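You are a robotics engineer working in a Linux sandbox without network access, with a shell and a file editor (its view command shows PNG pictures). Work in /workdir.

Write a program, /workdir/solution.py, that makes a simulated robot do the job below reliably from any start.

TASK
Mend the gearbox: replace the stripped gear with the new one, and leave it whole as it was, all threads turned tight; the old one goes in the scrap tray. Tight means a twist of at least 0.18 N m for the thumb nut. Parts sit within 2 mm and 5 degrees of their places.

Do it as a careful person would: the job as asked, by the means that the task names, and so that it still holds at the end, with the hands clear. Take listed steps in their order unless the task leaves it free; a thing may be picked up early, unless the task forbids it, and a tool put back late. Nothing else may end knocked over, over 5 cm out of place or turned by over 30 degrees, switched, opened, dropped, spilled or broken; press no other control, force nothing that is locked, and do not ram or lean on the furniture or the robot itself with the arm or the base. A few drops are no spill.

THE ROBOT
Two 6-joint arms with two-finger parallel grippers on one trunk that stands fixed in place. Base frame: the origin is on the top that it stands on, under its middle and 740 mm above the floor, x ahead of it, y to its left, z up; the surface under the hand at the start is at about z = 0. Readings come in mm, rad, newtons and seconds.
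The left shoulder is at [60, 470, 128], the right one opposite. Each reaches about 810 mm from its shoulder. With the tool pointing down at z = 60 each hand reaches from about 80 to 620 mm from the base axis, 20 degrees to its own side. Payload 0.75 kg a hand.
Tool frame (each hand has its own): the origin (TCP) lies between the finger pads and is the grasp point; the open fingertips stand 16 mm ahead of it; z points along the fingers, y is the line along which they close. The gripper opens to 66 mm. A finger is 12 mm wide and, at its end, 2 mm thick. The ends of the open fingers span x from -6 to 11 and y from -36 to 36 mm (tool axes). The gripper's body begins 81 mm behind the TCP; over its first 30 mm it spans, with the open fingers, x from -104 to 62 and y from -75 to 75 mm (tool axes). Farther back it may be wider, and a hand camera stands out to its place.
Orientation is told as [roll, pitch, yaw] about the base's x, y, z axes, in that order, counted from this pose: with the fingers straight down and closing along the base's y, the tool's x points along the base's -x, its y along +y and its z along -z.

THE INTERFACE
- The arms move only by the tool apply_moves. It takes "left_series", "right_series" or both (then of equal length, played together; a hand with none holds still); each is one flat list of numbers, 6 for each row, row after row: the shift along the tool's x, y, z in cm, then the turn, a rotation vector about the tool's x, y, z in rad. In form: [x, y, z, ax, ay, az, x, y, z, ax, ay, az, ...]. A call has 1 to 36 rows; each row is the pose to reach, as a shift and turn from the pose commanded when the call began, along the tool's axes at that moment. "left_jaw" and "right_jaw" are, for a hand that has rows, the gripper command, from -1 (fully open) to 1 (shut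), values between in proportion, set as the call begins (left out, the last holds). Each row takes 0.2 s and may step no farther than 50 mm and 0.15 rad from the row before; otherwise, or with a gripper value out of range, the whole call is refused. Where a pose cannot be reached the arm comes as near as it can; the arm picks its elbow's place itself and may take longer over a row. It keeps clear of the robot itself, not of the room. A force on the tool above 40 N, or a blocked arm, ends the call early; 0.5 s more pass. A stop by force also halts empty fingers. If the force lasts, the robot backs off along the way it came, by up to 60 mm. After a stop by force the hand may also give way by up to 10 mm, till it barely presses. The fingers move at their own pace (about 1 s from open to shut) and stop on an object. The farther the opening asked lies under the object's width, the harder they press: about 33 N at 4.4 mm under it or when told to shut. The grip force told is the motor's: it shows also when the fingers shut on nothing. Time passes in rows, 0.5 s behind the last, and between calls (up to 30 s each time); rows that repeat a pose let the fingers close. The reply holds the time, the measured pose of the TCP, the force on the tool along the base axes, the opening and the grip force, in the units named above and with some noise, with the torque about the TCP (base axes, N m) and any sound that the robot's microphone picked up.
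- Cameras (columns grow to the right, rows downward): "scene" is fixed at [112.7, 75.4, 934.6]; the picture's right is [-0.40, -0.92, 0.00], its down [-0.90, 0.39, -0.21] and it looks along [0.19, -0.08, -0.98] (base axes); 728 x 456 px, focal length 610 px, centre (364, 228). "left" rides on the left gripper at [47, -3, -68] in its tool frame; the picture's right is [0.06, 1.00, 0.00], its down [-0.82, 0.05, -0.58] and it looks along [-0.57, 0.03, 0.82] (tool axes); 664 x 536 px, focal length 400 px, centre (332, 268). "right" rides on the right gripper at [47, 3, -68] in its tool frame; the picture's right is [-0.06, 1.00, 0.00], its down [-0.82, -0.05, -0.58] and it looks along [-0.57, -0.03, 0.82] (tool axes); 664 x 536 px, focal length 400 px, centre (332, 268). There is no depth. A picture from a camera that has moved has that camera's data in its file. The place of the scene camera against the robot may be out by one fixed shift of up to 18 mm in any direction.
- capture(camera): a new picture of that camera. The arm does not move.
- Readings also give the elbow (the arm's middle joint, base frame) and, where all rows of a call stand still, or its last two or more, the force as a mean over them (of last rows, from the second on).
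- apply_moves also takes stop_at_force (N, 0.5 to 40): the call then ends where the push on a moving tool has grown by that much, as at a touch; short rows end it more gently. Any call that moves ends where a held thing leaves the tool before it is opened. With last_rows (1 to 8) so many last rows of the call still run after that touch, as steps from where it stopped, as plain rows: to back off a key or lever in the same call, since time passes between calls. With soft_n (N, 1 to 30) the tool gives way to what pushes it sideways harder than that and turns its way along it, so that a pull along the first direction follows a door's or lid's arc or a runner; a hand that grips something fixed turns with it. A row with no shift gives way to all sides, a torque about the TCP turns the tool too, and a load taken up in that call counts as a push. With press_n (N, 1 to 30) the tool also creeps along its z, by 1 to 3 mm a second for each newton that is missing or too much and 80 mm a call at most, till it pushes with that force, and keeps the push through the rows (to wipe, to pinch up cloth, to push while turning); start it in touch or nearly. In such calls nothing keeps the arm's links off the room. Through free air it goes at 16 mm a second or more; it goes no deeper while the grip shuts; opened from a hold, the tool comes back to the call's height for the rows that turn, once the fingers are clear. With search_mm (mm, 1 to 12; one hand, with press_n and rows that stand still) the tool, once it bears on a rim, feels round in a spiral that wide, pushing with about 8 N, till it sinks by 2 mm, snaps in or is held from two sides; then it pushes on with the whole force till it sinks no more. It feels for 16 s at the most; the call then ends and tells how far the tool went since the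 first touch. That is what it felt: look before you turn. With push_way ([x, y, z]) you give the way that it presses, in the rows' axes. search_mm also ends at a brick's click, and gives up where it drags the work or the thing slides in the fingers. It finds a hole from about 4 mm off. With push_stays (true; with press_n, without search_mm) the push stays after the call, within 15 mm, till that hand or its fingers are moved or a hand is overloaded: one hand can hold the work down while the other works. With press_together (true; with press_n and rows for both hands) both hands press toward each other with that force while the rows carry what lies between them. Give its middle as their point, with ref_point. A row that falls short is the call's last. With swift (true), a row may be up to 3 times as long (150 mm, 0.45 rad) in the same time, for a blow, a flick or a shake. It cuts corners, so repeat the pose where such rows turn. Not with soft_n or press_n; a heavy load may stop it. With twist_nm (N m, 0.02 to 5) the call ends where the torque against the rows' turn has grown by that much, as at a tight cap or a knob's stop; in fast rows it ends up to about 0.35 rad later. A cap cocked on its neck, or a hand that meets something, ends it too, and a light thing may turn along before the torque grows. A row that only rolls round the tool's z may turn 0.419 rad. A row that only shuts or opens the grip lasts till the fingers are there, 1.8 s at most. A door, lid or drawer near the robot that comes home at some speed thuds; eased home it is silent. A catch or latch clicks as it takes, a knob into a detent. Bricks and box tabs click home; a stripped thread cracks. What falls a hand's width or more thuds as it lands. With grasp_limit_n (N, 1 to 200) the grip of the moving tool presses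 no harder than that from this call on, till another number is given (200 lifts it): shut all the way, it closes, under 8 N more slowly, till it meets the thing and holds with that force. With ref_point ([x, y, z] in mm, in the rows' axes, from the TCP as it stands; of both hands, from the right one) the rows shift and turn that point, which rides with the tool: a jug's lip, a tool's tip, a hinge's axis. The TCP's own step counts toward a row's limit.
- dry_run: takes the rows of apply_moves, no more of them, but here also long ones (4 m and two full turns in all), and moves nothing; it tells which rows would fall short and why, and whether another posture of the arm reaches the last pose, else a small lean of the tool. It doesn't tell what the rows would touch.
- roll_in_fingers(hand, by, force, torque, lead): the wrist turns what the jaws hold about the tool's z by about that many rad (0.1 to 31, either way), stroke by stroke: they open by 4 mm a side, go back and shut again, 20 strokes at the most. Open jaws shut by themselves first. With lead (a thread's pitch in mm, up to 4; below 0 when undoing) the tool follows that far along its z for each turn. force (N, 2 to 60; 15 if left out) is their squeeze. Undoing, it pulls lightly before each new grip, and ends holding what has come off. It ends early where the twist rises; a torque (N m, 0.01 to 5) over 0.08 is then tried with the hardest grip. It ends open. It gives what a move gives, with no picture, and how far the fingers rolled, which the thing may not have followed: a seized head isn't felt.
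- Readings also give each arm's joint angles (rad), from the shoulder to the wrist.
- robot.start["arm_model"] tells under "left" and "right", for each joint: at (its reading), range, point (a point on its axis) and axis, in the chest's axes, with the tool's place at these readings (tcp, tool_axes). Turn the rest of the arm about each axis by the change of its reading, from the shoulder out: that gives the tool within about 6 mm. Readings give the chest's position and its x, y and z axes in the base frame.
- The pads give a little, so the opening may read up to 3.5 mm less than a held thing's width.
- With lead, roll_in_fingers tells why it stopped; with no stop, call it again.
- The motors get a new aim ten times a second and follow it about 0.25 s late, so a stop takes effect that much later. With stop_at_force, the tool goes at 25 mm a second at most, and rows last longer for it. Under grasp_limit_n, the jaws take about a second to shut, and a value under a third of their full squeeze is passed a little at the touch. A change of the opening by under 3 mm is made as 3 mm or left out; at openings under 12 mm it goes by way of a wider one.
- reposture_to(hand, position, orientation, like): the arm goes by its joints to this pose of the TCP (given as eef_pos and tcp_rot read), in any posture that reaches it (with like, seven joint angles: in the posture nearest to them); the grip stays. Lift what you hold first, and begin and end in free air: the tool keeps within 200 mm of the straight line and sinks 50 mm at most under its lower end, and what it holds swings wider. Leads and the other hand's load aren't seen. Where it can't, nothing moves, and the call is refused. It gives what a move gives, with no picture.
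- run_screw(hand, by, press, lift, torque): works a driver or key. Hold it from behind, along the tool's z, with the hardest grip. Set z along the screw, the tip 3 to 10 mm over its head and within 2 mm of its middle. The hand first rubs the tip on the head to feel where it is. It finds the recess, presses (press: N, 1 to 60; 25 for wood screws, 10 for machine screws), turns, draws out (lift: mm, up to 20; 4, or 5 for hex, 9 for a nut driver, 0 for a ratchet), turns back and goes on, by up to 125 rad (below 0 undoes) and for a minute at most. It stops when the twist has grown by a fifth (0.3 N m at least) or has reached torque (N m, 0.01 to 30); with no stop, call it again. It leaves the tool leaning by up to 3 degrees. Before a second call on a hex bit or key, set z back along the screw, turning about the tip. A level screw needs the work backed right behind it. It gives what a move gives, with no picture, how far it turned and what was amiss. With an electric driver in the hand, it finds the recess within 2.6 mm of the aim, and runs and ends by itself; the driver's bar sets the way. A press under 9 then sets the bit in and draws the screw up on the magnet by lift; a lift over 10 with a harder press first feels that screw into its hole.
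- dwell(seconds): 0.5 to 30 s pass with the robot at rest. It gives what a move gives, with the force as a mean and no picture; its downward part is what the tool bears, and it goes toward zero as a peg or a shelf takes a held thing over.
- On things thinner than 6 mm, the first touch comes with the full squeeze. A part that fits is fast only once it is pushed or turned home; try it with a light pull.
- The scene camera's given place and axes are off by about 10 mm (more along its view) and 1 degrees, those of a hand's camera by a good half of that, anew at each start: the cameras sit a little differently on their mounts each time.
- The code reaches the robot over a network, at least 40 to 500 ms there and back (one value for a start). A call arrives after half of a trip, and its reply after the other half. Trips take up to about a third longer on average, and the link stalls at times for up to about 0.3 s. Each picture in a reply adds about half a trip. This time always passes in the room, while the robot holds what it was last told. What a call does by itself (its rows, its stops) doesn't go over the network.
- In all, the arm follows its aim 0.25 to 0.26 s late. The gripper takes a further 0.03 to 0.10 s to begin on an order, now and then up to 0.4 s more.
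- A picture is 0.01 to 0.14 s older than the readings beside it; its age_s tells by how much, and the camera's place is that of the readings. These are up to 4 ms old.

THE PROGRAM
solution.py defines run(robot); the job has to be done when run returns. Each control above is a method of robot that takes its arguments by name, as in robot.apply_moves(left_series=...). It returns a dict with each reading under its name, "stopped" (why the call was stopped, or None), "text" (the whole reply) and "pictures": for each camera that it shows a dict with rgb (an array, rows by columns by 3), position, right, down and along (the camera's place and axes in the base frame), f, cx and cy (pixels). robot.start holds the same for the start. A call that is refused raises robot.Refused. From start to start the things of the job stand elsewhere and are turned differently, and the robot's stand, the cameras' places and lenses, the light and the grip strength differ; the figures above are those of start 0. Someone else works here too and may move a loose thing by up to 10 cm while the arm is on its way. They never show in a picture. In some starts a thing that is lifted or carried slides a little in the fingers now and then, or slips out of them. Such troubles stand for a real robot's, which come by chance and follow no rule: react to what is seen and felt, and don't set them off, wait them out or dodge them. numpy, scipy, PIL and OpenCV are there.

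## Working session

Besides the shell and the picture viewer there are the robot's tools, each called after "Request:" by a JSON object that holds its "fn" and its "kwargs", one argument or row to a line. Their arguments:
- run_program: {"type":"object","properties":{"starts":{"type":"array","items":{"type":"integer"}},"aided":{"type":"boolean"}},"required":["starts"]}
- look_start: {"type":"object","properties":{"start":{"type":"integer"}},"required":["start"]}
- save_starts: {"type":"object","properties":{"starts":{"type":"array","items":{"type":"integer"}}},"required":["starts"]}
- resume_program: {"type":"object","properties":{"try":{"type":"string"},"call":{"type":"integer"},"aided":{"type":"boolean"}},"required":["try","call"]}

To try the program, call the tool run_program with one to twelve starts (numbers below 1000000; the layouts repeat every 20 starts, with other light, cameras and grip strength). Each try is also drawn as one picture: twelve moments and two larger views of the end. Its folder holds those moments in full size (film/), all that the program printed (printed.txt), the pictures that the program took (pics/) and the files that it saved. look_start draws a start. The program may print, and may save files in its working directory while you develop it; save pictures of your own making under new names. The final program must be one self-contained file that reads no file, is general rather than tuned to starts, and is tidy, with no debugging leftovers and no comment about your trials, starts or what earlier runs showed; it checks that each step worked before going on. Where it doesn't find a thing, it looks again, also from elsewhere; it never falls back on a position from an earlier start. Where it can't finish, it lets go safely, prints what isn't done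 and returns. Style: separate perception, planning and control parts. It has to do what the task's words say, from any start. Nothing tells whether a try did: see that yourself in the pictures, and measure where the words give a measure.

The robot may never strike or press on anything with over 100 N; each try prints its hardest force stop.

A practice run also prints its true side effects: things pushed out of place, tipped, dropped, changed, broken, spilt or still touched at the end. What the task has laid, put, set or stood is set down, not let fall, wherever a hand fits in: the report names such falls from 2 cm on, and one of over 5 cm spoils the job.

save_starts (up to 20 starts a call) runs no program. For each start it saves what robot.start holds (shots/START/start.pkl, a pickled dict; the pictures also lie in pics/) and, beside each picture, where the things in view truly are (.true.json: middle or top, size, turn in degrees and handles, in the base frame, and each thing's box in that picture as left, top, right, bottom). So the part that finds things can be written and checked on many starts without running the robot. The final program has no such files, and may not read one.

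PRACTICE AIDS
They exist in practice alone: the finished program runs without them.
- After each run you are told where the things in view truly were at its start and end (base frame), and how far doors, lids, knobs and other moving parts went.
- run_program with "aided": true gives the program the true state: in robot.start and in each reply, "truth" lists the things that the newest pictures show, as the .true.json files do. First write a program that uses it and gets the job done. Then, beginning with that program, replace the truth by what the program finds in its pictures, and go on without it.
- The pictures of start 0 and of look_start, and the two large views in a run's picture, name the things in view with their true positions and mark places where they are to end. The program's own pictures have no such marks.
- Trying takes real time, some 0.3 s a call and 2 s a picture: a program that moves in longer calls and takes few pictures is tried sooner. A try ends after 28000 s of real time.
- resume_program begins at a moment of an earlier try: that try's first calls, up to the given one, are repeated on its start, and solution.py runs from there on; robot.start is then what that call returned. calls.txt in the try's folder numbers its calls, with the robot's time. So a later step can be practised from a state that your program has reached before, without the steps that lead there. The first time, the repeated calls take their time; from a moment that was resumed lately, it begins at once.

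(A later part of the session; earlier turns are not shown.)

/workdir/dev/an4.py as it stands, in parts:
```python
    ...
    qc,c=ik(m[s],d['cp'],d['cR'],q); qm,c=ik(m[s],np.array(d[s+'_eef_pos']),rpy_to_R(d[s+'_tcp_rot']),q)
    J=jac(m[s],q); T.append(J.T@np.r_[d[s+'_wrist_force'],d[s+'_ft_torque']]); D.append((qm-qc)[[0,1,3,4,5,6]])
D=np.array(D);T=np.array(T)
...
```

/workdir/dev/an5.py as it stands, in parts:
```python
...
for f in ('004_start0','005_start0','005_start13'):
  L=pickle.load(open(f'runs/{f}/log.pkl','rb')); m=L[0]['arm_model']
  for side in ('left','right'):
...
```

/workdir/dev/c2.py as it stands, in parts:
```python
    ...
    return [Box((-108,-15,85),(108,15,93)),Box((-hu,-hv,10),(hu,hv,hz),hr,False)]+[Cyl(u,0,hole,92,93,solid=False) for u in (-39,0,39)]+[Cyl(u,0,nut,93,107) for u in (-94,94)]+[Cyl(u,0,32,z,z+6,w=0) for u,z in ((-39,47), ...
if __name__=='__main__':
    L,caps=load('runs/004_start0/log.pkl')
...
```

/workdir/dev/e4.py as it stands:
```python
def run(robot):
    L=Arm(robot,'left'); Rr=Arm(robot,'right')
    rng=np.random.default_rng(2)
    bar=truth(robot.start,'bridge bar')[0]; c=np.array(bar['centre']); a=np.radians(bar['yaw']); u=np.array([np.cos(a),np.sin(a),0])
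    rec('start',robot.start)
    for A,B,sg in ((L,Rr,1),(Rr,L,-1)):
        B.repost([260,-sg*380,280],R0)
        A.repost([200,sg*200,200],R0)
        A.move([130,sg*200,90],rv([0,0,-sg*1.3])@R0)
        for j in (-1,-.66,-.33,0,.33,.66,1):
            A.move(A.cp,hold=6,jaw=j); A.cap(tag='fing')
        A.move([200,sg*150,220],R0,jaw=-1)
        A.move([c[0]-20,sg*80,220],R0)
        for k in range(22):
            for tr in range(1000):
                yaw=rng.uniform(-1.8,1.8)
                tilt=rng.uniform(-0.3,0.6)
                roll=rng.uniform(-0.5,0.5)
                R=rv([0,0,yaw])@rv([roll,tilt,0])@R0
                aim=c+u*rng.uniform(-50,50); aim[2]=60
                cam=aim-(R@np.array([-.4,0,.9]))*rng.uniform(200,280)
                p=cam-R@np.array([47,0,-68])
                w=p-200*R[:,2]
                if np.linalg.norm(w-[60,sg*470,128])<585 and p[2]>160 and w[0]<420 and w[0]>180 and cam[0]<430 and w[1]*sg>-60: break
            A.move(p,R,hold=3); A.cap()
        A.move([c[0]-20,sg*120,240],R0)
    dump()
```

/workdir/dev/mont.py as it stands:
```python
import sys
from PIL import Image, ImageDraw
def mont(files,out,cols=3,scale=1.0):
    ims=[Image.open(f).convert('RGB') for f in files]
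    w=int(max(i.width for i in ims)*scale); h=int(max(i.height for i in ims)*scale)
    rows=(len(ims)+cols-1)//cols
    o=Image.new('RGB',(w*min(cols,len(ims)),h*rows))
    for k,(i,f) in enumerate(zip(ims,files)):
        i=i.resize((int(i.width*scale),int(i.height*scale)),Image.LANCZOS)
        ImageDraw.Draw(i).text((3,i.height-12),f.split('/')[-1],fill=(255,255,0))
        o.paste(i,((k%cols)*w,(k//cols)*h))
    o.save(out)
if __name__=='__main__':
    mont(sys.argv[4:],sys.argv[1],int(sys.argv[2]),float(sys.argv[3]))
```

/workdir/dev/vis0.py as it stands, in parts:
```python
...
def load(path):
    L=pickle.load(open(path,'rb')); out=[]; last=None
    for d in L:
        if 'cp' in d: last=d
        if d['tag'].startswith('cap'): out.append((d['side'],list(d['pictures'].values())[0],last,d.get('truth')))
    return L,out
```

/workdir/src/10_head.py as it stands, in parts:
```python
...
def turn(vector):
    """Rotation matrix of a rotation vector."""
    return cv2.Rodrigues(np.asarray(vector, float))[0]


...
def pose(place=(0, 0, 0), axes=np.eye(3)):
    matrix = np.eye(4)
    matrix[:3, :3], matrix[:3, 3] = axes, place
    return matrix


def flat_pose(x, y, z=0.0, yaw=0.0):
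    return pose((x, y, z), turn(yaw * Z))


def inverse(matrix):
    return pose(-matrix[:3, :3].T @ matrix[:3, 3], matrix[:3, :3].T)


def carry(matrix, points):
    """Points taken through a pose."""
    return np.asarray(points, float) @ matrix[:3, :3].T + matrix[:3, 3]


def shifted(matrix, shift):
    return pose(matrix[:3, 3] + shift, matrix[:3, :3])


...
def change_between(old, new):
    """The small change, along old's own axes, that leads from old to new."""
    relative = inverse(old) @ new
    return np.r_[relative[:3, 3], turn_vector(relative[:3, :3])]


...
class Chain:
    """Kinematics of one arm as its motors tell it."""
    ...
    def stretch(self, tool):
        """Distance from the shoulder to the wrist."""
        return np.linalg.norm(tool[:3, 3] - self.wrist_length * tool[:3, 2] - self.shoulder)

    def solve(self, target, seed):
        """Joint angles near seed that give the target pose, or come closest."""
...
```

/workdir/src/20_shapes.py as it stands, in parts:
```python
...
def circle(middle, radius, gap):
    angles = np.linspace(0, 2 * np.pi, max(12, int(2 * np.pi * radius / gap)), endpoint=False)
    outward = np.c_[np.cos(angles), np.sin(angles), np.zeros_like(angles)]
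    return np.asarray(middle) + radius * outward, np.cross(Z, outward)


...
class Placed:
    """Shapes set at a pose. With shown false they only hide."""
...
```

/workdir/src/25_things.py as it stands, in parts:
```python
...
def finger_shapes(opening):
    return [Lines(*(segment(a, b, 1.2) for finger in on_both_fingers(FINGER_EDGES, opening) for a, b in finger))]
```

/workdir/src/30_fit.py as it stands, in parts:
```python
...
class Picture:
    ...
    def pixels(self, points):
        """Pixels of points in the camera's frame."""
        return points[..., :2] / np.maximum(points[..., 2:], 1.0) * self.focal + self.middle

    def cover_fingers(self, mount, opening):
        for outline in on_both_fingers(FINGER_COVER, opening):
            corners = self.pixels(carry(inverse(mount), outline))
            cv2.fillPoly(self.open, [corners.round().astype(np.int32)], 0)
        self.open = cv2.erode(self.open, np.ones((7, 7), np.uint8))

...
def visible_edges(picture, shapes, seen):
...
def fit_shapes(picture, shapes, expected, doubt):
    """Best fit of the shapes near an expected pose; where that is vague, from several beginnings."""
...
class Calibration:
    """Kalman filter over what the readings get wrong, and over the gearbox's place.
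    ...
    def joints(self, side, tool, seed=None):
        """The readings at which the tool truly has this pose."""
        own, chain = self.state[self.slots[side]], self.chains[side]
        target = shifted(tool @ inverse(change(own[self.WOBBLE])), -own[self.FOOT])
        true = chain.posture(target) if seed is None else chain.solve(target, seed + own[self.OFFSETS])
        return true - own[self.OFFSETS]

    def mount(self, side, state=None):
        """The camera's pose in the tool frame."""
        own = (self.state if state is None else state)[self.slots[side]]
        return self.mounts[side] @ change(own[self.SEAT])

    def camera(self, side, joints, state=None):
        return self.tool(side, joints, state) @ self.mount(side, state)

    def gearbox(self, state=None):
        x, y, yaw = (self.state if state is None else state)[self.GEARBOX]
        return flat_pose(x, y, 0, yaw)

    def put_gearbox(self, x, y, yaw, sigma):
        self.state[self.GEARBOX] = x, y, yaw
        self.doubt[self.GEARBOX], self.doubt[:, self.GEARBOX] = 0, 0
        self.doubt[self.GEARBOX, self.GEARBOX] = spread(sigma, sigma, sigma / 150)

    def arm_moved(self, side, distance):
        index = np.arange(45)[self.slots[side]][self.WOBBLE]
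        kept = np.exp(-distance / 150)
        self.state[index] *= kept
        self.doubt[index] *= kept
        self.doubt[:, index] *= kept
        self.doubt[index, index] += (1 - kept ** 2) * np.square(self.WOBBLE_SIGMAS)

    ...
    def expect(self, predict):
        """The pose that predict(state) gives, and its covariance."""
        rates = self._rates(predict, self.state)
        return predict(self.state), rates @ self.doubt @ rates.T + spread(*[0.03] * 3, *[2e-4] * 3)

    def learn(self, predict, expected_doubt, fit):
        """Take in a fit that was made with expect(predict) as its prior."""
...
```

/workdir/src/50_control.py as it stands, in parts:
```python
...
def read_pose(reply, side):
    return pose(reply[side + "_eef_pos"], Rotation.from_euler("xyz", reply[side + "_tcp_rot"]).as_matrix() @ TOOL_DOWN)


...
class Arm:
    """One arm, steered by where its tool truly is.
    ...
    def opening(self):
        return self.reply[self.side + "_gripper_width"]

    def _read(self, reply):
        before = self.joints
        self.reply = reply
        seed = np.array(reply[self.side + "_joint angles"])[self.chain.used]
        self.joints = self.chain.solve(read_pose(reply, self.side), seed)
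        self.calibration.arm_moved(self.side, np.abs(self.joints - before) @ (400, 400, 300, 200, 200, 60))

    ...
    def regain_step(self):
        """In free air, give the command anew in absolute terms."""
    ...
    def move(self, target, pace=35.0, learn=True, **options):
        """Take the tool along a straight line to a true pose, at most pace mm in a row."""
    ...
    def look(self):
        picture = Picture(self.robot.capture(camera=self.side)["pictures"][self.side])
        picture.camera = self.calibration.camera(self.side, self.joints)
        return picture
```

```bash
cd /workdir; cat > dev/lib.py <<'E'
"""dev: load src/*.py into one namespace"""
import glob, sys
import numpy as np
np.set_printoptions(precision=2, suppress=True, linewidth=160)
for _f in sorted(glob.glob('/workdir/src/*.py')):
    exec(compile(open(_f).read(), _f, 'exec'))
exec(open('/workdir/dev/overlay.py').read())
E
cat > dev/overlay.py <<'E'
def overlay(picture, items, scale=2, crop=None, mask=True):
    """items: (shapes, seen, colour)"""
    img = cv2.resize(picture.rgb, None, fx=scale, fy=scale, interpolation=cv2.INTER_CUBIC)
    if mask:
        cs, _ = cv2.findContours(cv2.resize(picture.open, None, fx=scale, fy=scale, interpolation=cv2.INTER_NEAREST), cv2.RETR_LIST, cv2.CHAIN_APPROX_SIMPLE)
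        cv2.drawContours(img, cs, -1, (255, 0, 255), 1)
    for shapes, seen, colour in items:
        pts, _ = visible_edges(picture, shapes, seen)
        for u in picture.pixels(carry(seen, pts)):
            cv2.circle(img, tuple(int(v) for v in ((u + .5) * scale - .5) * 16), 16, colour, -1, cv2.LINE_AA, 4)
    if crop is not None:
        x0, y0, x1, y1 = [int(c * scale) for c in crop]
        img = img[max(y0,0):y1, max(x0,0):x1]
    return img
def save_rgb(path, img):
    cv2.imwrite(path, img[..., ::-1])
E
cat > dev/t1.py <<'E'
exec(open('/workdir/dev/lib.py').read())
import pickle, time
run=sys.argv[1]
L=pickle.load(open(f'/workdir/runs/{run}/log.pkl','rb'))
st=L[0]
chest=np.array(st['chest position'])
chains={s:Chain(st['arm_model'][s],chest) for s in ('left','right')}
mounts={s:inverse(read_pose(st,s))@Picture(st['pictures'][s]).camera for s in chains}
cal=Calibration(chains,mounts)
bar=[t for t in st['truth'] if t['name']=='bridge bar'][0]
rng=np.random.default_rng(0)
cal.put_gearbox(bar['centre'][0]+5,bar['centre'][1]-5,np.radians(bar['yaw']+2),8)
whole=HOUSING+[Placed(BAR,flat_pose(0,0,85))]+[Placed(NUT,flat_pose(x,0,93)) for x in (-94,94)]+[Placed(GEAR,flat_pose(x,0,z),shown=False) for x,z in ((-39,47),(0,55),(39,63))]
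last=st; joints={s:chains[s].at.copy() for s in chains}
n=0
for d in L[1:]:
    if 'cp' in d: last=d; continue
    s=d['side']; pic=Picture(d['pictures'][s])
    q=chains[s].solve(read_pose(last,s),np.array(last[s+'_joint angles'])[chains[s].used])
    cal.arm_moved(s,np.abs(q-joints[s])@(400,400,300,200,200,60)); joints[s]=q
    w=last[s+'_gripper_width']
    t0=time.time()
    if d['tag']=='fing':
        if w<60: continue
        predict=lambda state: inverse(cal.mount(s,state)); shapes=finger_shapes(w)
    else:
        pic.cover_fingers(cal.mount(s),w)
        predict=lambda state: inverse(cal.camera(s,q,state))@cal.gearbox(state); shapes=whole
    exp,doubt=cal.expect(predict)
    fit=fit_shapes(pic,shapes,exp,doubt)
    print(n,s,d['tag'],'share %.2f n %d cost %.1f'%(fit.share,fit.count,fit.cost),change_between(exp,fit.seen)*[1,1,1,57.3,57.3,57.3],'sd',np.sqrt(np.diag(doubt))*[1,1,1,57.3,57.3,57.3],'%.2fs'%(time.time()-t0))
    if n in (0,1,2): save_rgb(f'/tmp/o{n}.png',overlay(pic,[(shapes,exp,(255,0,0)),(shapes,fit.seen,(0,255,0))],scale=1.5))
    if fit.share>0.5: cal.learn(predict,doubt,fit)
    n+=1
for s in chains:
    o=cal.state[cal.slots[s]]; print(s,np.degrees(o[:6]),o[6:9],o[9:12],np.degrees(o[12:15]))
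print(cal.state[42:44],np.degrees(cal.state[44]),bar)
E
python3 dev/t1.py 005_start13; python3 dev/mont.py /tmp/m.png 2 0.8 /tmp/o[012].png
```

```text
0 left fing share 0.99 n 128 cost 1.3 [ 1.91 -0.81 -0.95  0.12  0.27  0.33] sd [4.99 4.05 5.8  0.4  0.4  0.4 ] 0.65s
1 left cap share 0.95 n 357 cost 1.6 [ 0.24 -7.1  -0.51 -0.01 -0.54 -3.3 ] sd [17.67 17.26  9.94  2.04  2.36  4.27] 1.93s
2 left cap share 0.93 n 352 cost 5.1 [ 0.74  0.09  1.14 -0.29 -0.59  0.09] sd [1.41 1.15 0.74 0.44 0.73 0.3 ] 0.06s
3 left cap share 0.96 n 337 cost 5.1 [-0.3  -1.81  0.69 -0.46 -0.08 -0.07] sd [1.05 1.18 0.73 0.29 0.35 0.21] 0.06s
4 left cap share 0.96 n 419 cost 1.3 [ 0.55 -0.14  0.12 -0.11 -0.18  0.03] sd [0.68 0.65 0.43 0.17 0.21 0.15] 0.07s
5 left cap share 0.95 n 590 cost 2.4 [-0.34 -0.18 -0.49  0.07  0.18  0.03] sd [0.64 0.66 0.53 0.18 0.2  0.16] 0.08s
6 left cap share 0.98 n 358 cost 1.1 [ 0.21  0.1   0.26  0.04 -0.05 -0.11] sd [0.64 0.62 0.38 0.16 0.18 0.14] 0.07s
7 left cap share 0.96 n 389 cost 1.4 [-0.11 -0.22  0.16 -0.11 -0.06  0.01] sd [0.6  0.64 0.5  0.16 0.17 0.16] 0.09s
8 left cap share 0.96 n 457 cost 1.1 [ 0.2   0.32  0.17  0.12 -0.07  0.05] sd [0.66 0.65 0.39 0.14 0.14 0.13] 0.07s
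9 left cap share 0.96 n 466 cost 1.1 [-0.47  0.29 -0.04  0.02  0.08 -0.02] sd [0.61 0.64 0.38 0.15 0.14 0.13] 0.07s
10 left cap share 0.95 n 588 cost 0.5 [-0.11 -0.18 -0.03 -0.01  0.06  0.01] sd [0.51 0.53 0.36 0.13 0.13 0.12] 0.09s
11 left cap share 0.97 n 552 cost 0.6 [-0.06  0.04  0.13 -0.04 -0.02 -0.03] sd [0.56 0.57 0.35 0.14 0.15 0.13] 0.07s
12 left cap share 0.95 n 478 cost 0.7 [ 0.14 -0.12  0.09 -0.08 -0.03  0.04] sd [0.5  0.5  0.34 0.13 0.13 0.13] 0.08s
13 left cap share 0.96 n 570 cost 1.4 [ 0.12  0.68  0.14  0.15 -0.03 -0.02] sd [0.63 0.64 0.39 0.14 0.14 0.13] 0.06s
14 left cap share 0.96 n 489 cost 1.2 [ 0.2   0.22  0.05 -0.02 -0.   -0.03] sd [0.54 0.54 0.32 0.13 0.13 0.12] 0.06s
15 left cap share 0.96 n 486 cost 0.5 [-0.06 -0.27  0.   -0.07 -0.02  0.03] sd [0.55 0.57 0.33 0.14 0.14 0.12] 0.09s
16 left cap share 0.96 n 487 cost 2.0 [ 0.02  0.15 -0.02  0.03 -0.03 -0.  ] sd [0.16 0.14 0.16 0.07 0.09 0.05] 0.07s
17 left cap share 0.96 n 486 cost 1.5 [-0.06 -0.1   0.08 -0.01 -0.    0.02] sd [0.16 0.15 0.14 0.06 0.08 0.05] 0.08s
18 left cap share 0.96 n 371 cost 6.8 [ 1.07  0.3   0.65 -0.03 -0.06 -0.03] sd [0.55 0.54 0.41 0.14 0.14 0.13] 0.07s
19 left cap share 0.95 n 373 cost 1.9 [-0.22  0.17  0.22  0.02  0.07  0.03] sd [0.28 0.26 0.26 0.09 0.11 0.08] 0.07s
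20 left cap share 0.87 n 221 cost 0.7 [ 0.02  0.08  0.25  0.01 -0.01  0.02] sd [0.43 0.42 0.35 0.14 0.14 0.14] 0.06s
21 left cap share 0.90 n 282 cost 1.1 [-0.19 -0.29  0.12 -0.    0.02  0.  ] sd [0.41 0.39 0.31 0.13 0.13 0.13] 0.07s
22 left cap share 0.92 n 228 cost 2.3 [-0.26 -0.12  0.42 -0.01  0.02  0.06] sd [0.41 0.45 0.36 0.13 0.13 0.12] 0.07s
23 right fing share 0.99 n 128 cost 2.0 [ 0.42  4.1   2.91 -0.13 -0.14 -0.27] sd [4.99 4.05 5.8  0.4  0.4  0.4 ] 0.54s
24 right cap share 0.96 n 321 cost 0.8 [ 6.   -5.58  2.17 -0.88  0.   -1.51] sd [15.42 16.46 10.51  2.11  2.35  3.01] 2.42s
25 right cap share 0.96 n 412 cost 6.7 [-0.77 -1.05  0.53 -0.71  0.13  0.3 ] sd [0.93 1.07 0.77 0.36 0.41 0.26] 0.04s
26 right cap share 0.95 n 494 cost 3.9 [ 0.17 -1.53  0.06 -0.48 -0.25  0.06] sd [1.11 1.1  0.6  0.33 0.34 0.16] 0.06s
27 right cap share 0.95 n 344 cost 5.3 [ 0.05 -0.56 -0.22 -0.26  0.12  0.03] sd [0.67 0.58 0.58 0.16 0.28 0.18] 0.05s
28 right cap share 0.97 n 422 cost 2.2 [-0.41  0.52  0.28  0.07  0.11 -0.03] sd [0.57 0.57 0.38 0.15 0.15 0.13] 0.08s
29 right cap share 0.97 n 577 cost 1.1 [-0.43  0.17  0.21  0.06  0.11 -0.02] sd [0.58 0.57 0.38 0.13 0.14 0.12] 0.09s
30 right cap share 0.97 n 453 cost 4.4 [ 0.94 -0.44 -0.53 -0.15 -0.15  0.04] sd [0.71 0.65 0.45 0.14 0.19 0.15] 0.08s
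31 right cap share 0.96 n 579 cost 0.9 [ 0.22 -0.29 -0.28 -0.04 -0.    0.04] sd [0.63 0.62 0.43 0.15 0.15 0.13] 0.09s
32 right cap share 0.96 n 365 cost 2.8 [-0.39  0.52  0.37  0.17  0.05  0.07] sd [0.52 0.52 0.37 0.13 0.14 0.13] 0.08s
33 right cap share 0.92 n 621 cost 3.8 [ 0.28 -0.72 -0.4  -0.2  -0.05  0.07] sd [0.64 0.67 0.43 0.16 0.16 0.13] 0.17s
34 right cap share 0.97 n 332 cost 2.0 [ 0.01 -0.63  0.21 -0.16  0.02  0.04] sd [0.56 0.55 0.36 0.14 0.15 0.13] 0.06s
35 right cap share 0.97 n 335 cost 1.8 [-0.13 -0.31 -0.01 -0.09  0.03  0.04] sd [0.31 0.27 0.28 0.1  0.12 0.08] 0.10s
36 right cap share 0.97 n 332 cost 1.4 [ 0.17 -0.07  0.02 -0.01 -0.01  0.  ] sd [0.23 0.18 0.24 0.08 0.11 0.06] 0.07s
37 right cap share 0.97 n 323 cost 1.3 [-0.12 -0.12 -0.02 -0.02  0.02  0.01] sd [0.21 0.16 0.21 0.07 0.1  0.06] 0.07s
38 right cap share 0.95 n 317 cost 0.7 [-0.13 -0.26  0.14 -0.05  0.03 -0.  ] sd [0.47 0.44 0.33 0.11 0.12 0.1 ] 0.07s
39 right cap share 0.97 n 296 cost 0.7 [-0.31 -0.09  0.15 -0.02  0.05  0.02] sd [0.43 0.42 0.33 0.11 0.13 0.11] 0.07s
40 right cap share 0.95 n 438 cost 5.3 [ 0.06 -1.09 -0.74 -0.1   0.01  0.07] sd [0.65 0.7  0.53 0.13 0.13 0.12] 0.07s
41 right cap share 0.95 n 602 cost 3.6 [-0.5  -0.45 -0.05 -0.2   0.06 -0.04] sd [0.52 0.54 0.36 0.13 0.13 0.12] 0.06s
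42 right cap share 0.97 n 289 cost 0.6 [ 0.02 -0.    0.09 -0.05  0.02 -0.01] sd [0.7  0.69 0.37 0.13 0.14 0.12] 0.05s
43 right cap share 0.96 n 366 cost 1.5 [-0.44 -0.29  0.1  -0.07  0.07 -0.07] sd [0.57 0.55 0.36 0.13 0.13 0.12] 0.07s
44 right cap share 0.97 n 334 cost 1.5 [ 0.29 -0.28 -0.06 -0.1  -0.03  0.07] sd [0.52 0.51 0.33 0.13 0.13 0.12] 0.07s
45 right cap share 0.95 n 418 cost 0.7 [-0.28  0.09  0.11  0.03  0.09 -0.03] sd [0.58 0.6  0.4  0.12 0.13 0.12] 0.08s
left [-0.12  0.15 -0.49 -0.7   1.13  1.78] [ 0.59 -2.04 -1.69] [0.44 0.37 2.07] [-0.41  0.2  -0.22]
right [ 0.35  0.09  0.58 -1.22 -1.13 -1.02] [-0.15  1.36  0.66] [-3.74  2.45 -2.  ] [ 0.19 -0.23  0.14]
[287.86  34.82] -90.37075797507214 {'name': 'bridge bar', 'centre': [286.0, 35.0, 89.0], 'size': [216.0, 30.0, 8.0], 'yaw': -91.0, 'tilt': 0, 'foot_top_z': [85.0, 93.0]}
```

View /tmp/m.png

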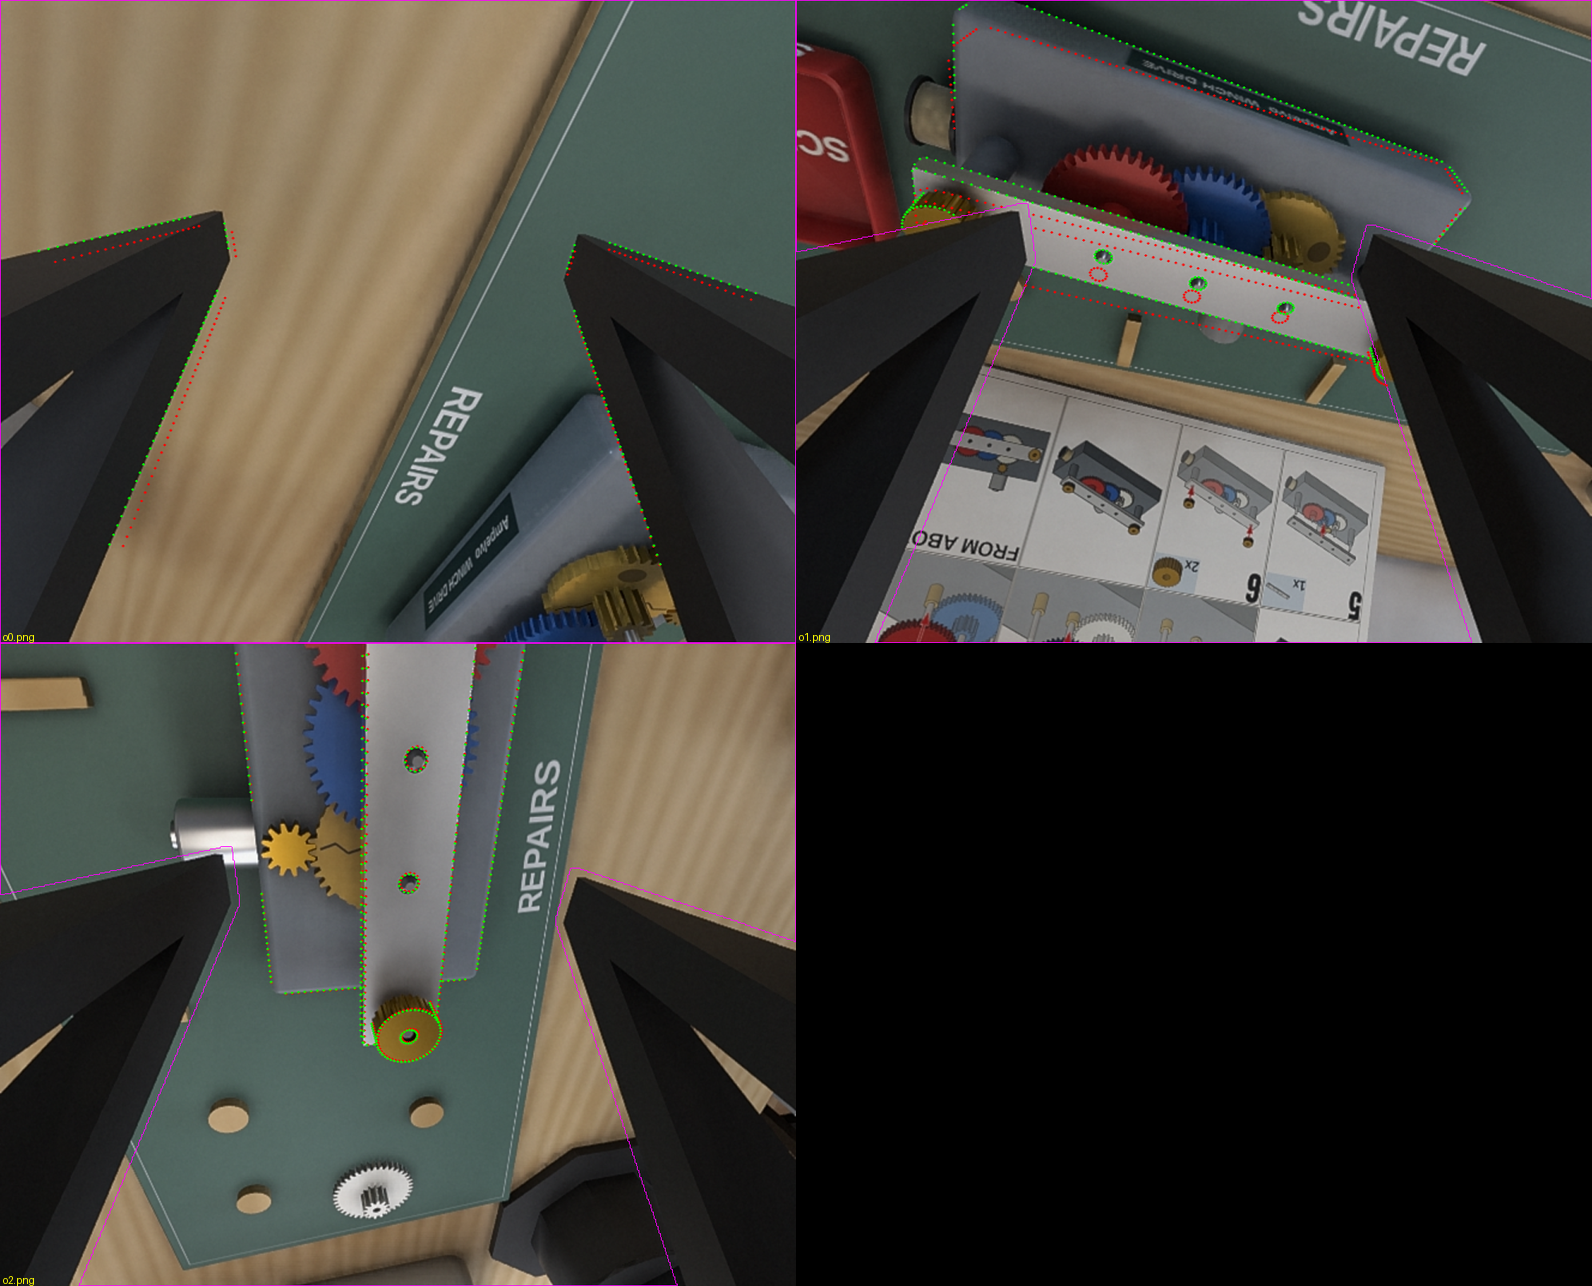

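```bash
cd /workdir; cat > dev/harness.py <<'E'

# ---------------------------------------------------------------- dev harness
import pickle, sys, os, time
np.set_printoptions(precision=2, suppress=True, linewidth=170)
exec(open('/workdir/dev/overlay.py').read())
class Spy:
    """counts calls, logs replies"""
    def __init__(s, robot, n=0):
        s._r=robot; s.start=robot.start; s.Refused=robot.Refused; s.n=n; s.log=open('replies.txt','w'); s.truth=robot.start.get('truth'); s.last=robot.start
    def __getattr__(s, name):
        f=getattr(s._r,name)
        def call(**kw):
            s.n+=1
            short={k:(v if not k.endswith('series') else '%d rows last %s'%(len(v)//6,v[-6:])) for k,v in kw.items()}
            s.log.write('#%d %s %s\n'%(s.n,name,short))
            try: r=f(**kw)
            except Exception as e:
                s.log.write('REFUSED %s\n'%e); s.n-=REFUSED_UNCOUNTED; raise
            if name!='capture':
                s.last=r if 'left_eef_pos' in r else s.last
                side=kw.get('hand') or ('left' if 'left_series' in kw else 'right')
                other='right_' if side=='left' else 'left_'
                s.log.write('   '+' | '.join(l for l in r['text'].split('\n') if not l.startswith((other,'chest',side+'_elbow')) and 'joints allow' not in l).replace(side+'_','')+'\n')
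            s.log.flush()
            if r.get('truth'): s.truth=r['truth']
            return r
        return call
REFUSED_UNCOUNTED=0
def truth_of(robot,name): return [t for t in robot.truth if t['name']==name]
def extra(reply):
    return [l for l in reply['text'].split('\n') if not l.startswith(('left_','right_','chest','t:')) and 'joints allow' not in l]
class _P(pickle.Pickler):
    def persistent_id(s,o):
        if isinstance(o,Spy): return 'robot'
        if isinstance(o,type) and globals().get(o.__name__) is o and o.__module__==Arm.__module__: return 'G'+o.__name__
        if callable(o) and getattr(o,'__module__',None)==Arm.__module__ and globals().get(getattr(o,'__name__',''),None) is o: return 'G'+o.__name__
def dump(path,obj):
    with open(path,'wb') as f: _P(f).dump(obj)
def undump(path,robot=None):
    class U(pickle.Unpickler):
        def persistent_load(s,k): return robot if k=='robot' else globals()[k[1:]]
    return U(open(path,'rb')).load()
def checkpoint(robot,obj,label=''):
    dump('ck_%d.pkl'%robot.n,obj); print('CK',robot.n,label)
E
cat >> dev/lib.py <<'E'
exec(open('/workdir/dev/harness.py').read())
E
cat > dev/build.py <<'E'
import sys,glob
parts=sorted(glob.glob('/workdir/src/*.py'))
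if len(sys.argv)>1: parts+=['/workdir/dev/harness.py']+sys.argv[1:]
open('/workdir/solution.py','w').write(''.join(open(p).read() for p in parts))
compile(open('/workdir/solution.py').read(),'solution.py','exec')
E
python3 - <<'E'
import re
p='/workdir/src/50_control.py'; s=open(p).read()
s=s.replace('''        picture.camera = self.calibration.camera(self.side, self.joints)
        return picture''','''        picture.camera = self.calibration.camera(self.side, self.joints)
        picture.cover_fingers(self.calibration.mount(self.side), self.opening)
        return picture''')
open(p,'w').write(s)
E
cat > dev/lab.py <<'E'
def down(x,y,z,yaw=0.0,lean=0.0): return pose((x,y,z),turn(yaw*Z)@turn(lean*Y)@TOOL_DOWN)
WHOLE=HOUSING+[Placed(BAR,flat_pose(0,0,85))]+[Placed(NUT,flat_pose(x,0,93)) for x in (-94,94)]+[Placed(GEAR,flat_pose(x,0,z),shown=False) for x,z in ((-39,47),(0,55),(39,63))]
class Lab:
    def __init__(s,robot):
        s.robot=robot; st=robot.start; chest=np.array(st['chest position'])
        chains={k:Chain(st['arm_model'][k],chest) for k in ('left','right')}
        mounts={k:inverse(read_pose(st,k))@Picture(st['pictures'][k]).camera for k in chains}
        s.cal=cal=Calibration(chains,mounts); s.arms={k:Arm(robot,k,cal) for k in chains}
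        bar=truth_of(robot,'bridge bar')[0]; cal.put_gearbox(*bar['centre'][:2],np.radians(bar['yaw']),4)
        for k,a in s.arms.items():
            predict=lambda state: inverse(cal.mount(k,state)); exp,doubt=cal.expect(predict)
            fit=fit_shapes(Picture(st['pictures'][k]),finger_shapes(a.opening),exp,doubt); print('fingers',k,round(fit.share,2),change_between(exp,fit.seen)[:3]); cal.learn(predict,doubt,fit)
            a.regain_step()
        s.shapes=list(WHOLE)
    def box(s,u,v,z): return carry(s.cal.gearbox(),(u,v,z))
    def snap(s,a,tag=''):
        pic=a.look(); dump('p_%03d.pkl'%s.robot.n,dict(rgb=pic.rgb,f=pic.focal,middle=pic.middle,camera=pic.camera,tool=a.tool,opening=a.opening,box=s.cal.gearbox(),side=a.side,truth=s.robot.truth,tag=tag)); return pic
    def see(s,a,shapes=None,quiet=False):
        pic=a.look(); cal=s.cal; shapes=shapes or s.shapes
        predict=lambda state: inverse(cal.camera(a.side,a.joints,state))@cal.gearbox(state)
        exp,doubt=cal.expect(predict); fit=fit_shapes(pic,shapes,exp,doubt)
        if not quiet: print('see',s.robot.n,a.side,'%.2f n%d c%.1f'%(fit.share,fit.count,fit.cost),change_between(exp,fit.seen)*[1,1,1,57.3,57.3,57.3])
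        if fit.share>.6: cal.learn(predict,doubt,fit)
        pic.camera=cal.camera(a.side,a.joints)
        dump('p_%03d.pkl'%s.robot.n,dict(rgb=pic.rgb,f=pic.focal,middle=pic.middle,camera=pic.camera,tool=a.tool,opening=a.opening,box=s.cal.gearbox(),side=a.side,truth=s.robot.truth,tag='see'))
        save_rgb('fit_%03d.jpg'%s.robot.n,overlay(pic,[(shapes,fit.seen,(0,255,0))],1.5))
        return pic
    def park(s,a): a.move(down(260,380 if a.side=='left' else -380,280))
    def calibrate(s,a):
        c=s.box(0,0,0); sg=1 if a.side=='left' else -1
        for dx,dy,z,yaw,lean in ((-40,40,200,0,.3),(-10,70,190,-.9,.1),(-10,30,190,.9,.1),(-30,60,170,-1.6,0)):
            t=down(c[0]+dx,c[1]+sg*dy,z,sg*yaw,lean)
            while a.chain.stretch(t)>590: t=shifted(t,(0,sg*10,0))
            a.move(t,rest=2); s.see(a)
    def err(s,a,t): return change_between(t,a.tool)*[1,1,1,57.3,57.3,57.3]
    def show(s,a,tag):
        r=a.reply; k=a.side; t=inverse(s.cal.gearbox())@a.tool
        print(tag,'#%d'%s.robot.n,'uvz',t[:3,3],'zaxis',np.degrees(t[:2,2]),'q6 %.2f'%a.joints[5],'F',r.get(k+'_mean force',r[k+'_wrist_force']),'T',r[k+'_ft_torque'],'w',a.opening,r[k+'_grasp_force'],r['stopped'] or '',extra(r))
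E
cat > dev/x1.py <<'E'
def run(robot):
    robot=Spy(robot); lab=Lab(robot); L,R=lab.arms['left'],lab.arms['right']
    lab.park(L); lab.calibrate(R); lab.park(R); lab.calibrate(L)
    checkpoint(robot,lab,'calibrated')
    a=L; n=lab.box(-94,0,0)
    t=down(n[0],n[1],135,-0.8); a.move(t,opening=42); print('err',lab.err(a,t))
    for k in range(3): a.move(t,pace=12); print('err',lab.err(a,t))
    lab.see(a); n=lab.box(-94,0,0)
    t=down(n[0],n[1],112,-0.8); a.move(t,pace=12); print('err',lab.err(a,t))
    for k in range(3): a.move(t,pace=12); print('err',lab.err(a,t))
    lab.see(a); lab.show(a,'at nut')
    checkpoint(robot,lab,'at nut')
    for k in range(4):
        a._read(robot.roll_in_fingers(hand='left',by=-12.6,lead=-1.0)); lab.show(a,'roll'); lab.snap(a); print([t['centre'] for t in truth_of(robot,'thumb nut')],[t['yaw'] for t in truth_of(robot,'thumb nut')])
        if a.opening<26: break
E
python3 dev/build.py dev/lab.py dev/x1.py
```

```text
(no output)
```

Request:
{"fn": "run_program", "kwargs": {
  "starts": [0],
  "aided": true
}}

```text
start 0: the program ran to its end; ended at 236 s after 38 calls; force stops 0; side effects: none; picture: runs/006_start0/film.png
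truly, at the start (base frame, mm): gearbox housing middle [326.0, 35.0, 58.0], turned -100.0 degrees; new gear middle [167.0, 261.0, 16.0], turned -119.0 degrees; blue gear middle [312.0, 48.0, 65.0], turned -100.0 degrees; red gear middle [305.0, 10.0, 73.0], turned -100.0 degrees; bridge bar middle [312.0, 48.0, 89.0], turned -100.0 degrees; thumb nut middle [328.0, 141.0, 100.0], turned -100.0 degrees; thumb nut middle [296.0, -45.0, 100.0], turned -100.0 degrees; stripped gear middle [318.0, 86.0, 57.0], turned -100.0 degrees; scrap top [324.0, -168.0, 14.0], turned -90.0 degrees; scrap tray middle [324.0, -168.0, 23.0], turned -90.0 degrees; repair board middle [325.0, 100.0, 9.0], turned -90.0 degrees; gearbox leaflet middle [581.0, 70.0, 133.0], turned -89.0 degrees; duster middle [374.0, -421.0, 16.0], its own corners [[296.0, -471.0, 1.0], [269.0, -395.0, 10.0], [463.0, -411.0, 1.0], [377.0, -510.0, 4.0]], 30% lying open
truly, at the end (base frame, mm): gearbox housing middle [326.0, 35.0, 58.0], turned -100.0 degrees; new gear middle [166.0, 261.0, 16.0], turned -119.0 degrees; blue gear middle [312.0, 48.0, 65.0], turned -100.0 degrees; red gear middle [305.0, 10.0, 73.0], turned -100.0 degrees; bridge bar middle [311.0, 48.0, 89.0], turned -100.0 degrees; thumb nut middle [328.0, 141.0, 101.0], turned -31.0 degrees; thumb nut middle [296.0, -45.0, 100.0], turned -99.0 degrees; stripped gear middle [318.0, 86.0, 57.0], turned -100.0 degrees; scrap top [324.0, -168.0, 14.0], turned -90.0 degrees; repair board middle [325.0, 100.0, 9.0], turned -90.0 degrees; gearbox leaflet middle [581.0, 70.0, 133.0], turned -89.0 degrees; duster middle [374.0, -421.0, 16.0], its own corners [[296.0, -471.0, 1.0], [269.0, -395.0, 10.0], [463.0, -411.0, 1.0], [377.0, -510.0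, 4.0]], 30% lying open; scrap tray middle [324.0, -168.0, 23.0], turned -90.0 degrees
fingers left 0.98 [-0.97  1.19 -0.36]
fingers right 0.97 [ 6.96  1.82 -5.58]
see 5 right 0.92 n312 c4.8 [-19.74 -14.55   8.65  -1.27   4.12   3.44]
see 7 right 0.95 n543 c2.6 [ 0.35  0.22 -0.97  0.   -0.09  0.08]
see 9 right 0.96 n348 c1.5 [ 1.02  0.67  0.    0.1  -0.21  0.04]
see 11 right 0.95 n440 c1.0 [ 0.29 -0.43 -0.01 -0.02 -0.02  0.09]
see 14 left 0.94 n462 c3.4 [-2.74  9.35 -3.29  2.51  1.23 -0.59]
see 16 left 0.95 n445 c0.9 [-0.67 -0.73 -0.04 -0.11  0.2   0.05]
see 18 left 0.96 n373 c3.1 [-0.85  0.2  -0.26 -0.09  0.13 -0.13]
see 20 left 0.94 n573 c0.8 [-0.43  0.19 -0.14  0.07  0.15  0.04]
CK 20 calibrated
err [ 0.08 -0.23 -0.16  0.04  0.08  0.07]
err [ 0.22 -0.09  0.14  0.04  0.09  0.01]
err [ 0.29 -0.02  0.33  0.04  0.2   0.01]
err [ 0.57  0.28  1.26  0.04 -0.14 -0.02]
see 25 left 0.92 n262 c4.3 [ 0.28  0.74  0.51  0.04 -0.19 -0.02]
err [ 0.45  0.35 -2.75 -0.13 -0.47 -0.08]
err [ 0.81  0.83  2.5  -0.32  0.38 -0.08]
err [ 0.2  -0.02  0.66 -0.03  0.32 -0.  ]
err [-0.08 -0.15 -1.92  0.04 -0.08 -0.01]
see 30 left 0.91 n226 c2.0 [-0.2   0.1   0.21 -0.03 -0.04  0.03]
at nut #30 uvz [-93.57  -0.13 113.77] zaxis [0.04 0.06] q6 0.09 F [3.2, -4.5, -0.4] T [0.03, 0.0, 0.08] w 42.2 0.0  []
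CK 30 at nut
roll #31 uvz [-96.86   3.82 108.83] zaxis [ 0.83 -1.01] q6 3.06 F [0.05, -0.23, 2.91] T [0.05, -0.09, -0.02] w 31.4 12.8 the grip shut on nothing ['fingers rolled: -2.653', 'strokes: 4', 'stopped: the grip shut on nothing']
[[328.0, 141.0, 100.0], [296.0, -45.0, 100.0]] [52.0, -99.0]
roll #33 uvz [-96.86   3.82 108.83] zaxis [ 0.83 -1.01] q6 3.06 F [0.19, -0.43, 2.92] T [0.07, -0.13, -0.03] w 31.4 17.8 the jaws are shut, and hold nothing ['fingers rolled: 0.0', 'strokes: 0', 'stopped: the jaws are shut, and hold nothing']
[[328.0, 141.0, 100.0], [296.0, -45.0, 100.0]] [52.0, -99.0]
roll #35 uvz [-96.4    3.8  108.88] zaxis [ 0.7  -0.73] q6 3.06 F [0.59, -1.14, 2.81] T [0.0, -0.13, 0.01] w 30.7 15.6 the jaws are shut, and hold nothing ['fingers rolled: 0.0', 'strokes: 0', 'stopped: the jaws are shut, and hold nothing']
[[328.0, 141.0, 100.0], [296.0, -45.0, 100.0]] [53.0, -99.0]
roll #37 uvz [-96.92  -0.51 109.84] zaxis [ 0.61 -2.01] q6 2.69 F [-1.64, 1.95, -0.3] T [-0.04, -0.01, -0.01] w 65.9 0.1  ['fingers rolled: -4.8', 'strokes: 4']
[[328.0, 141.0, 101.0], [296.0, -45.0, 100.0]] [-31.0, -99.0]
```

```bash
cd /workdir/runs/006_start0; sed -n '/^#21 /,$p' replies.txt | cut -c1-420; cat calls.txt | tail -18; python3 ../../dev/mont.py /tmp/m.png 2 1 pics/030_left.png pics/032_left.png pics/036_left.png pics/038_left.png
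```

```text
#21 apply_moves {'left_series': '12 rows last [3.9408, 4.10734, 4.6124, 0.0039, 0.03016, -0.82306]', 'left_jaw': -0.2727272727272727}
   t: 61.4 | eef_pos: [328.1, 137.7, 133.6] | tcp_rot: [0.045, -0.012, -0.839] | wrist_force: [0.5, -1.2, 0.9] | ft_torque: [0.08, 0.0, -0.07] | gripper_width: 42.2 | grasp_force: 0.1 | joint angles: [0.913, 0.257, 0.0, 1.55, -0.049, 1.328, 0.086]
#22 apply_moves {'left_series': '3 rows last [-0.0033, -0.00224, 0.03292, 7e-05, -0.00059, 5e-05]'}
   t: 62.6 | eef_pos: [328.1, 137.9, 133.3] | tcp_rot: [0.045, -0.012, -0.838] | wrist_force: [-0.6, -0.4, 1.3] | ft_torque: [0.11, 0.02, -0.06] | gripper_width: 42.2 | grasp_force: 0.1 | joint angles: [0.913, 0.257, 0.0, 1.552, -0.049, 1.326, 0.086]
#23 apply_moves {'left_series': '3 rows last [0.0, 0.0, 0.0, 0.0, 0.0, 0.0]'}
   t: 63.7 | eef_pos: [328.1, 138.0, 133.1] | tcp_rot: [0.045, -0.01, -0.838] | wrist_force: [1.0, -0.2, 2.4] | mean force: [0.07, -0.32, 1.44] | ft_torque: [0.08, 0.04, -0.08] | gripper_width: 42.2 | grasp_force: 0.2 | joint angles: [0.913, 0.257, 0.0, 1.552, -0.049, 1.326, 0.086]
#24 apply_moves {'left_series': '3 rows last [-0.00895, 0.04108, -0.89039, 0.00181, -0.0215, -0.00098]'}
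   t: 64.9 | eef_pos: [328.1, 138.4, 132.2] | tcp_rot: [0.045, -0.016, -0.838] | wrist_force: [2.5, -5.0, 0.9] | ft_torque: [0.0, 0.06, -0.03] | gripper_width: 42.2 | grasp_force: 0.1 | joint angles: [0.913, 0.253, 0.0, 1.559, -0.047, 1.318, 0.086]
#25 capture {'camera': 'left'}
#26 apply_moves {'left_series': '5 rows last [0.00763, -0.07245, 2.99567, -0.00062, 0.01778, 0.00193]'}
   t: 66.7 | eef_pos: [328.7, 138.3, 113.4] | tcp_rot: [0.046, -0.024, -0.838] | wrist_force: [0.4, 0.3, 1.9] | ft_torque: [0.04, 0.06, -0.05] | gripper_width: 42.2 | grasp_force: 0.0 | joint angles: [0.911, 0.265, 0.0, 1.606, -0.049, 1.25, 0.087]
#27 apply_moves {'left_series': '3 rows last [-0.23102, -0.02836, 0.09177, 0.00152, -0.00271, 0.01601]'}
   t: 67.8 | eef_pos: [328.8, 138.9, 108.1] | tcp_rot: [0.049, -0.009, -0.838] | wrist_force: [-3.2, 3.3, -1.5] | ft_torque: [-0.09, -0.04, 0.04] | gripper_width: 42.2 | grasp_force: 0.0 | joint angles: [0.911, 0.279, 0.0, 1.606, -0.051, 1.253, 0.089]
#28 apply_moves {'left_series': '3 rows last [-0.09747, -0.00838, -1.12175, 0.00511, -0.02628, -0.00025]'}
   t: 69.0 | eef_pos: [328.6, 137.9, 109.9] | tcp_rot: [0.044, -0.01, -0.839] | wrist_force: [-0.7, 0.1, -3.1] | ft_torque: [-0.02, -0.06, 0.07] | gripper_width: 42.2 | grasp_force: 0.1 | joint angles: [0.911, 0.278, 0.0, 1.6, -0.047, 1.257, 0.086]
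#29 apply_moves {'left_series': '3 rows last [0.25212, 0.01505, 0.04806, -0.00055, 0.0078, 0.00012]'}
   t: 70.2 | eef_pos: [328.7, 137.6, 112.5] | tcp_rot: [0.043, -0.017, -0.839] | wrist_force: [3.2, -4.5, -0.4] | ft_torque: [0.03, 0.0, 0.08] | gripper_width: 42.2 | grasp_force: 0.0 | joint angles: [0.911, 0.272, 0.0, 1.6, -0.047, 1.255, 0.086]
#30 capture {'camera': 'left'}
#31 roll_in_fingers {'hand': 'left', 'by': -12.6, 'lead': -1.0}
   t: 148.1 | eef_pos: [332.7, 140.2, 107.2] | tcp_rot: [-0.023, 0.005, 2.159] | wrist_force: [-0.4, -0.7, 3.3] | mean force: [0.05, -0.23, 2.91] | ft_torque: [0.05, -0.09, -0.02] | gripper_width: 31.4 | grasp_force: 12.8 | joint angles: [0.89, 0.284, 0.0, 1.6, -0.024, 1.25, 3.056] | fingers rolled: -2.653 | strokes: 4 | stopped: the grip shut on nothing
#32 capture {'camera': 'left'}
#33 roll_in_fingers {'hand': 'left', 'by': -12.6, 'lead': -1.0}
   t: 150.3 | eef_pos: [332.7, 140.2, 107.2] | tcp_rot: [-0.023, 0.005, 2.159] | wrist_force: [-0.2, -0.3, 3.4] | mean force: [0.19, -0.43, 2.92] | ft_torque: [0.07, -0.13, -0.03] | gripper_width: 31.4 | grasp_force: 17.8 | joint angles: [0.89, 0.284, 0.0, 1.6, -0.023, 1.25, 3.056] | fingers rolled: 0.0 | strokes: 0 | stopped: the jaws are shut, and hold nothing
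#34 capture {'camera': 'left'}
#35 roll_in_fingers {'hand': 'left', 'by': -12.6, 'lead': -1.0}
   t: 152.4 | eef_pos: [332.6, 139.7, 107.3] | tcp_rot: [-0.028, 0.007, 2.156] | wrist_force: [-0.8, -1.0, 4.1] | mean force: [0.59, -1.14, 2.81] | ft_torque: [0.0, -0.13, 0.01] | gripper_width: 30.7 | grasp_force: 15.6 | joint angles: [0.894, 0.283, 0.0, 1.6, -0.03, 1.248, 3.058] | fingers rolled: 0.0 | strokes: 0 | stopped: the jaws are shut, and hold nothing
#36 capture {'camera': 'left'}
#37 roll_in_fingers {'hand': 'left', 'by': -12.6, 'lead': -1.0}
   t: 236.3 | eef_pos: [328.5, 141.1, 108.1] | tcp_rot: [-0.009, -0.014, 1.794] | wrist_force: [-1.7, 1.5, 0.1] | mean force: [-1.64, 1.95, -0.3] | ft_torque: [-0.04, -0.01, -0.01] | gripper_width: 65.9 | grasp_force: 0.1 | joint angles: [0.892, 0.281, 0.0, 1.6, -0.014, 1.267, 2.69] | fingers rolled: -4.8 | strokes: 4
#38 capture {'camera': 'left'}
21 61.4 s apply_moves
22 62.6 s apply_moves
23 63.7 s apply_moves
24 64.9 s apply_moves
25 65.0 s capture
26 66.7 s apply_moves
27 67.8 s apply_moves
28 69.0 s apply_moves
29 70.2 s apply_moves
30 70.2 s capture
31 148.1 s roll_in_fingers
32 148.2 s capture
33 150.3 s roll_in_fingers
34 150.3 s capture
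35 152.4 s roll_in_fingers
36 152.5 s capture
37 236.3 s roll_in_fingers
38 236.3 s captureTraceback (most recent call last):
  File "/workdir/runs/006_start0/../../dev/mont.py", line 14, in <module>
    mont(sys.argv[4:],sys.argv[1],int(sys.argv[2]),float(sys.argv[3]))
    ~~~~^^^^^^^^^^^^^^^^^^^^^^^^^^^^^^^^^^^^^^^^^^^^^^^^^^^^^^^^^^^^^^
  File "/workdir/runs/006_start0/../../dev/mont.py", line 4, in mont
    ims=[Image.open(f).convert('RGB') for f in files]
         ~~~~~~~~~~^^^
    fp = builtins.open(filename, "rb")
FileNotFoundError: [Errno 2] No such file or directory: 'pics/030_left.png'
```

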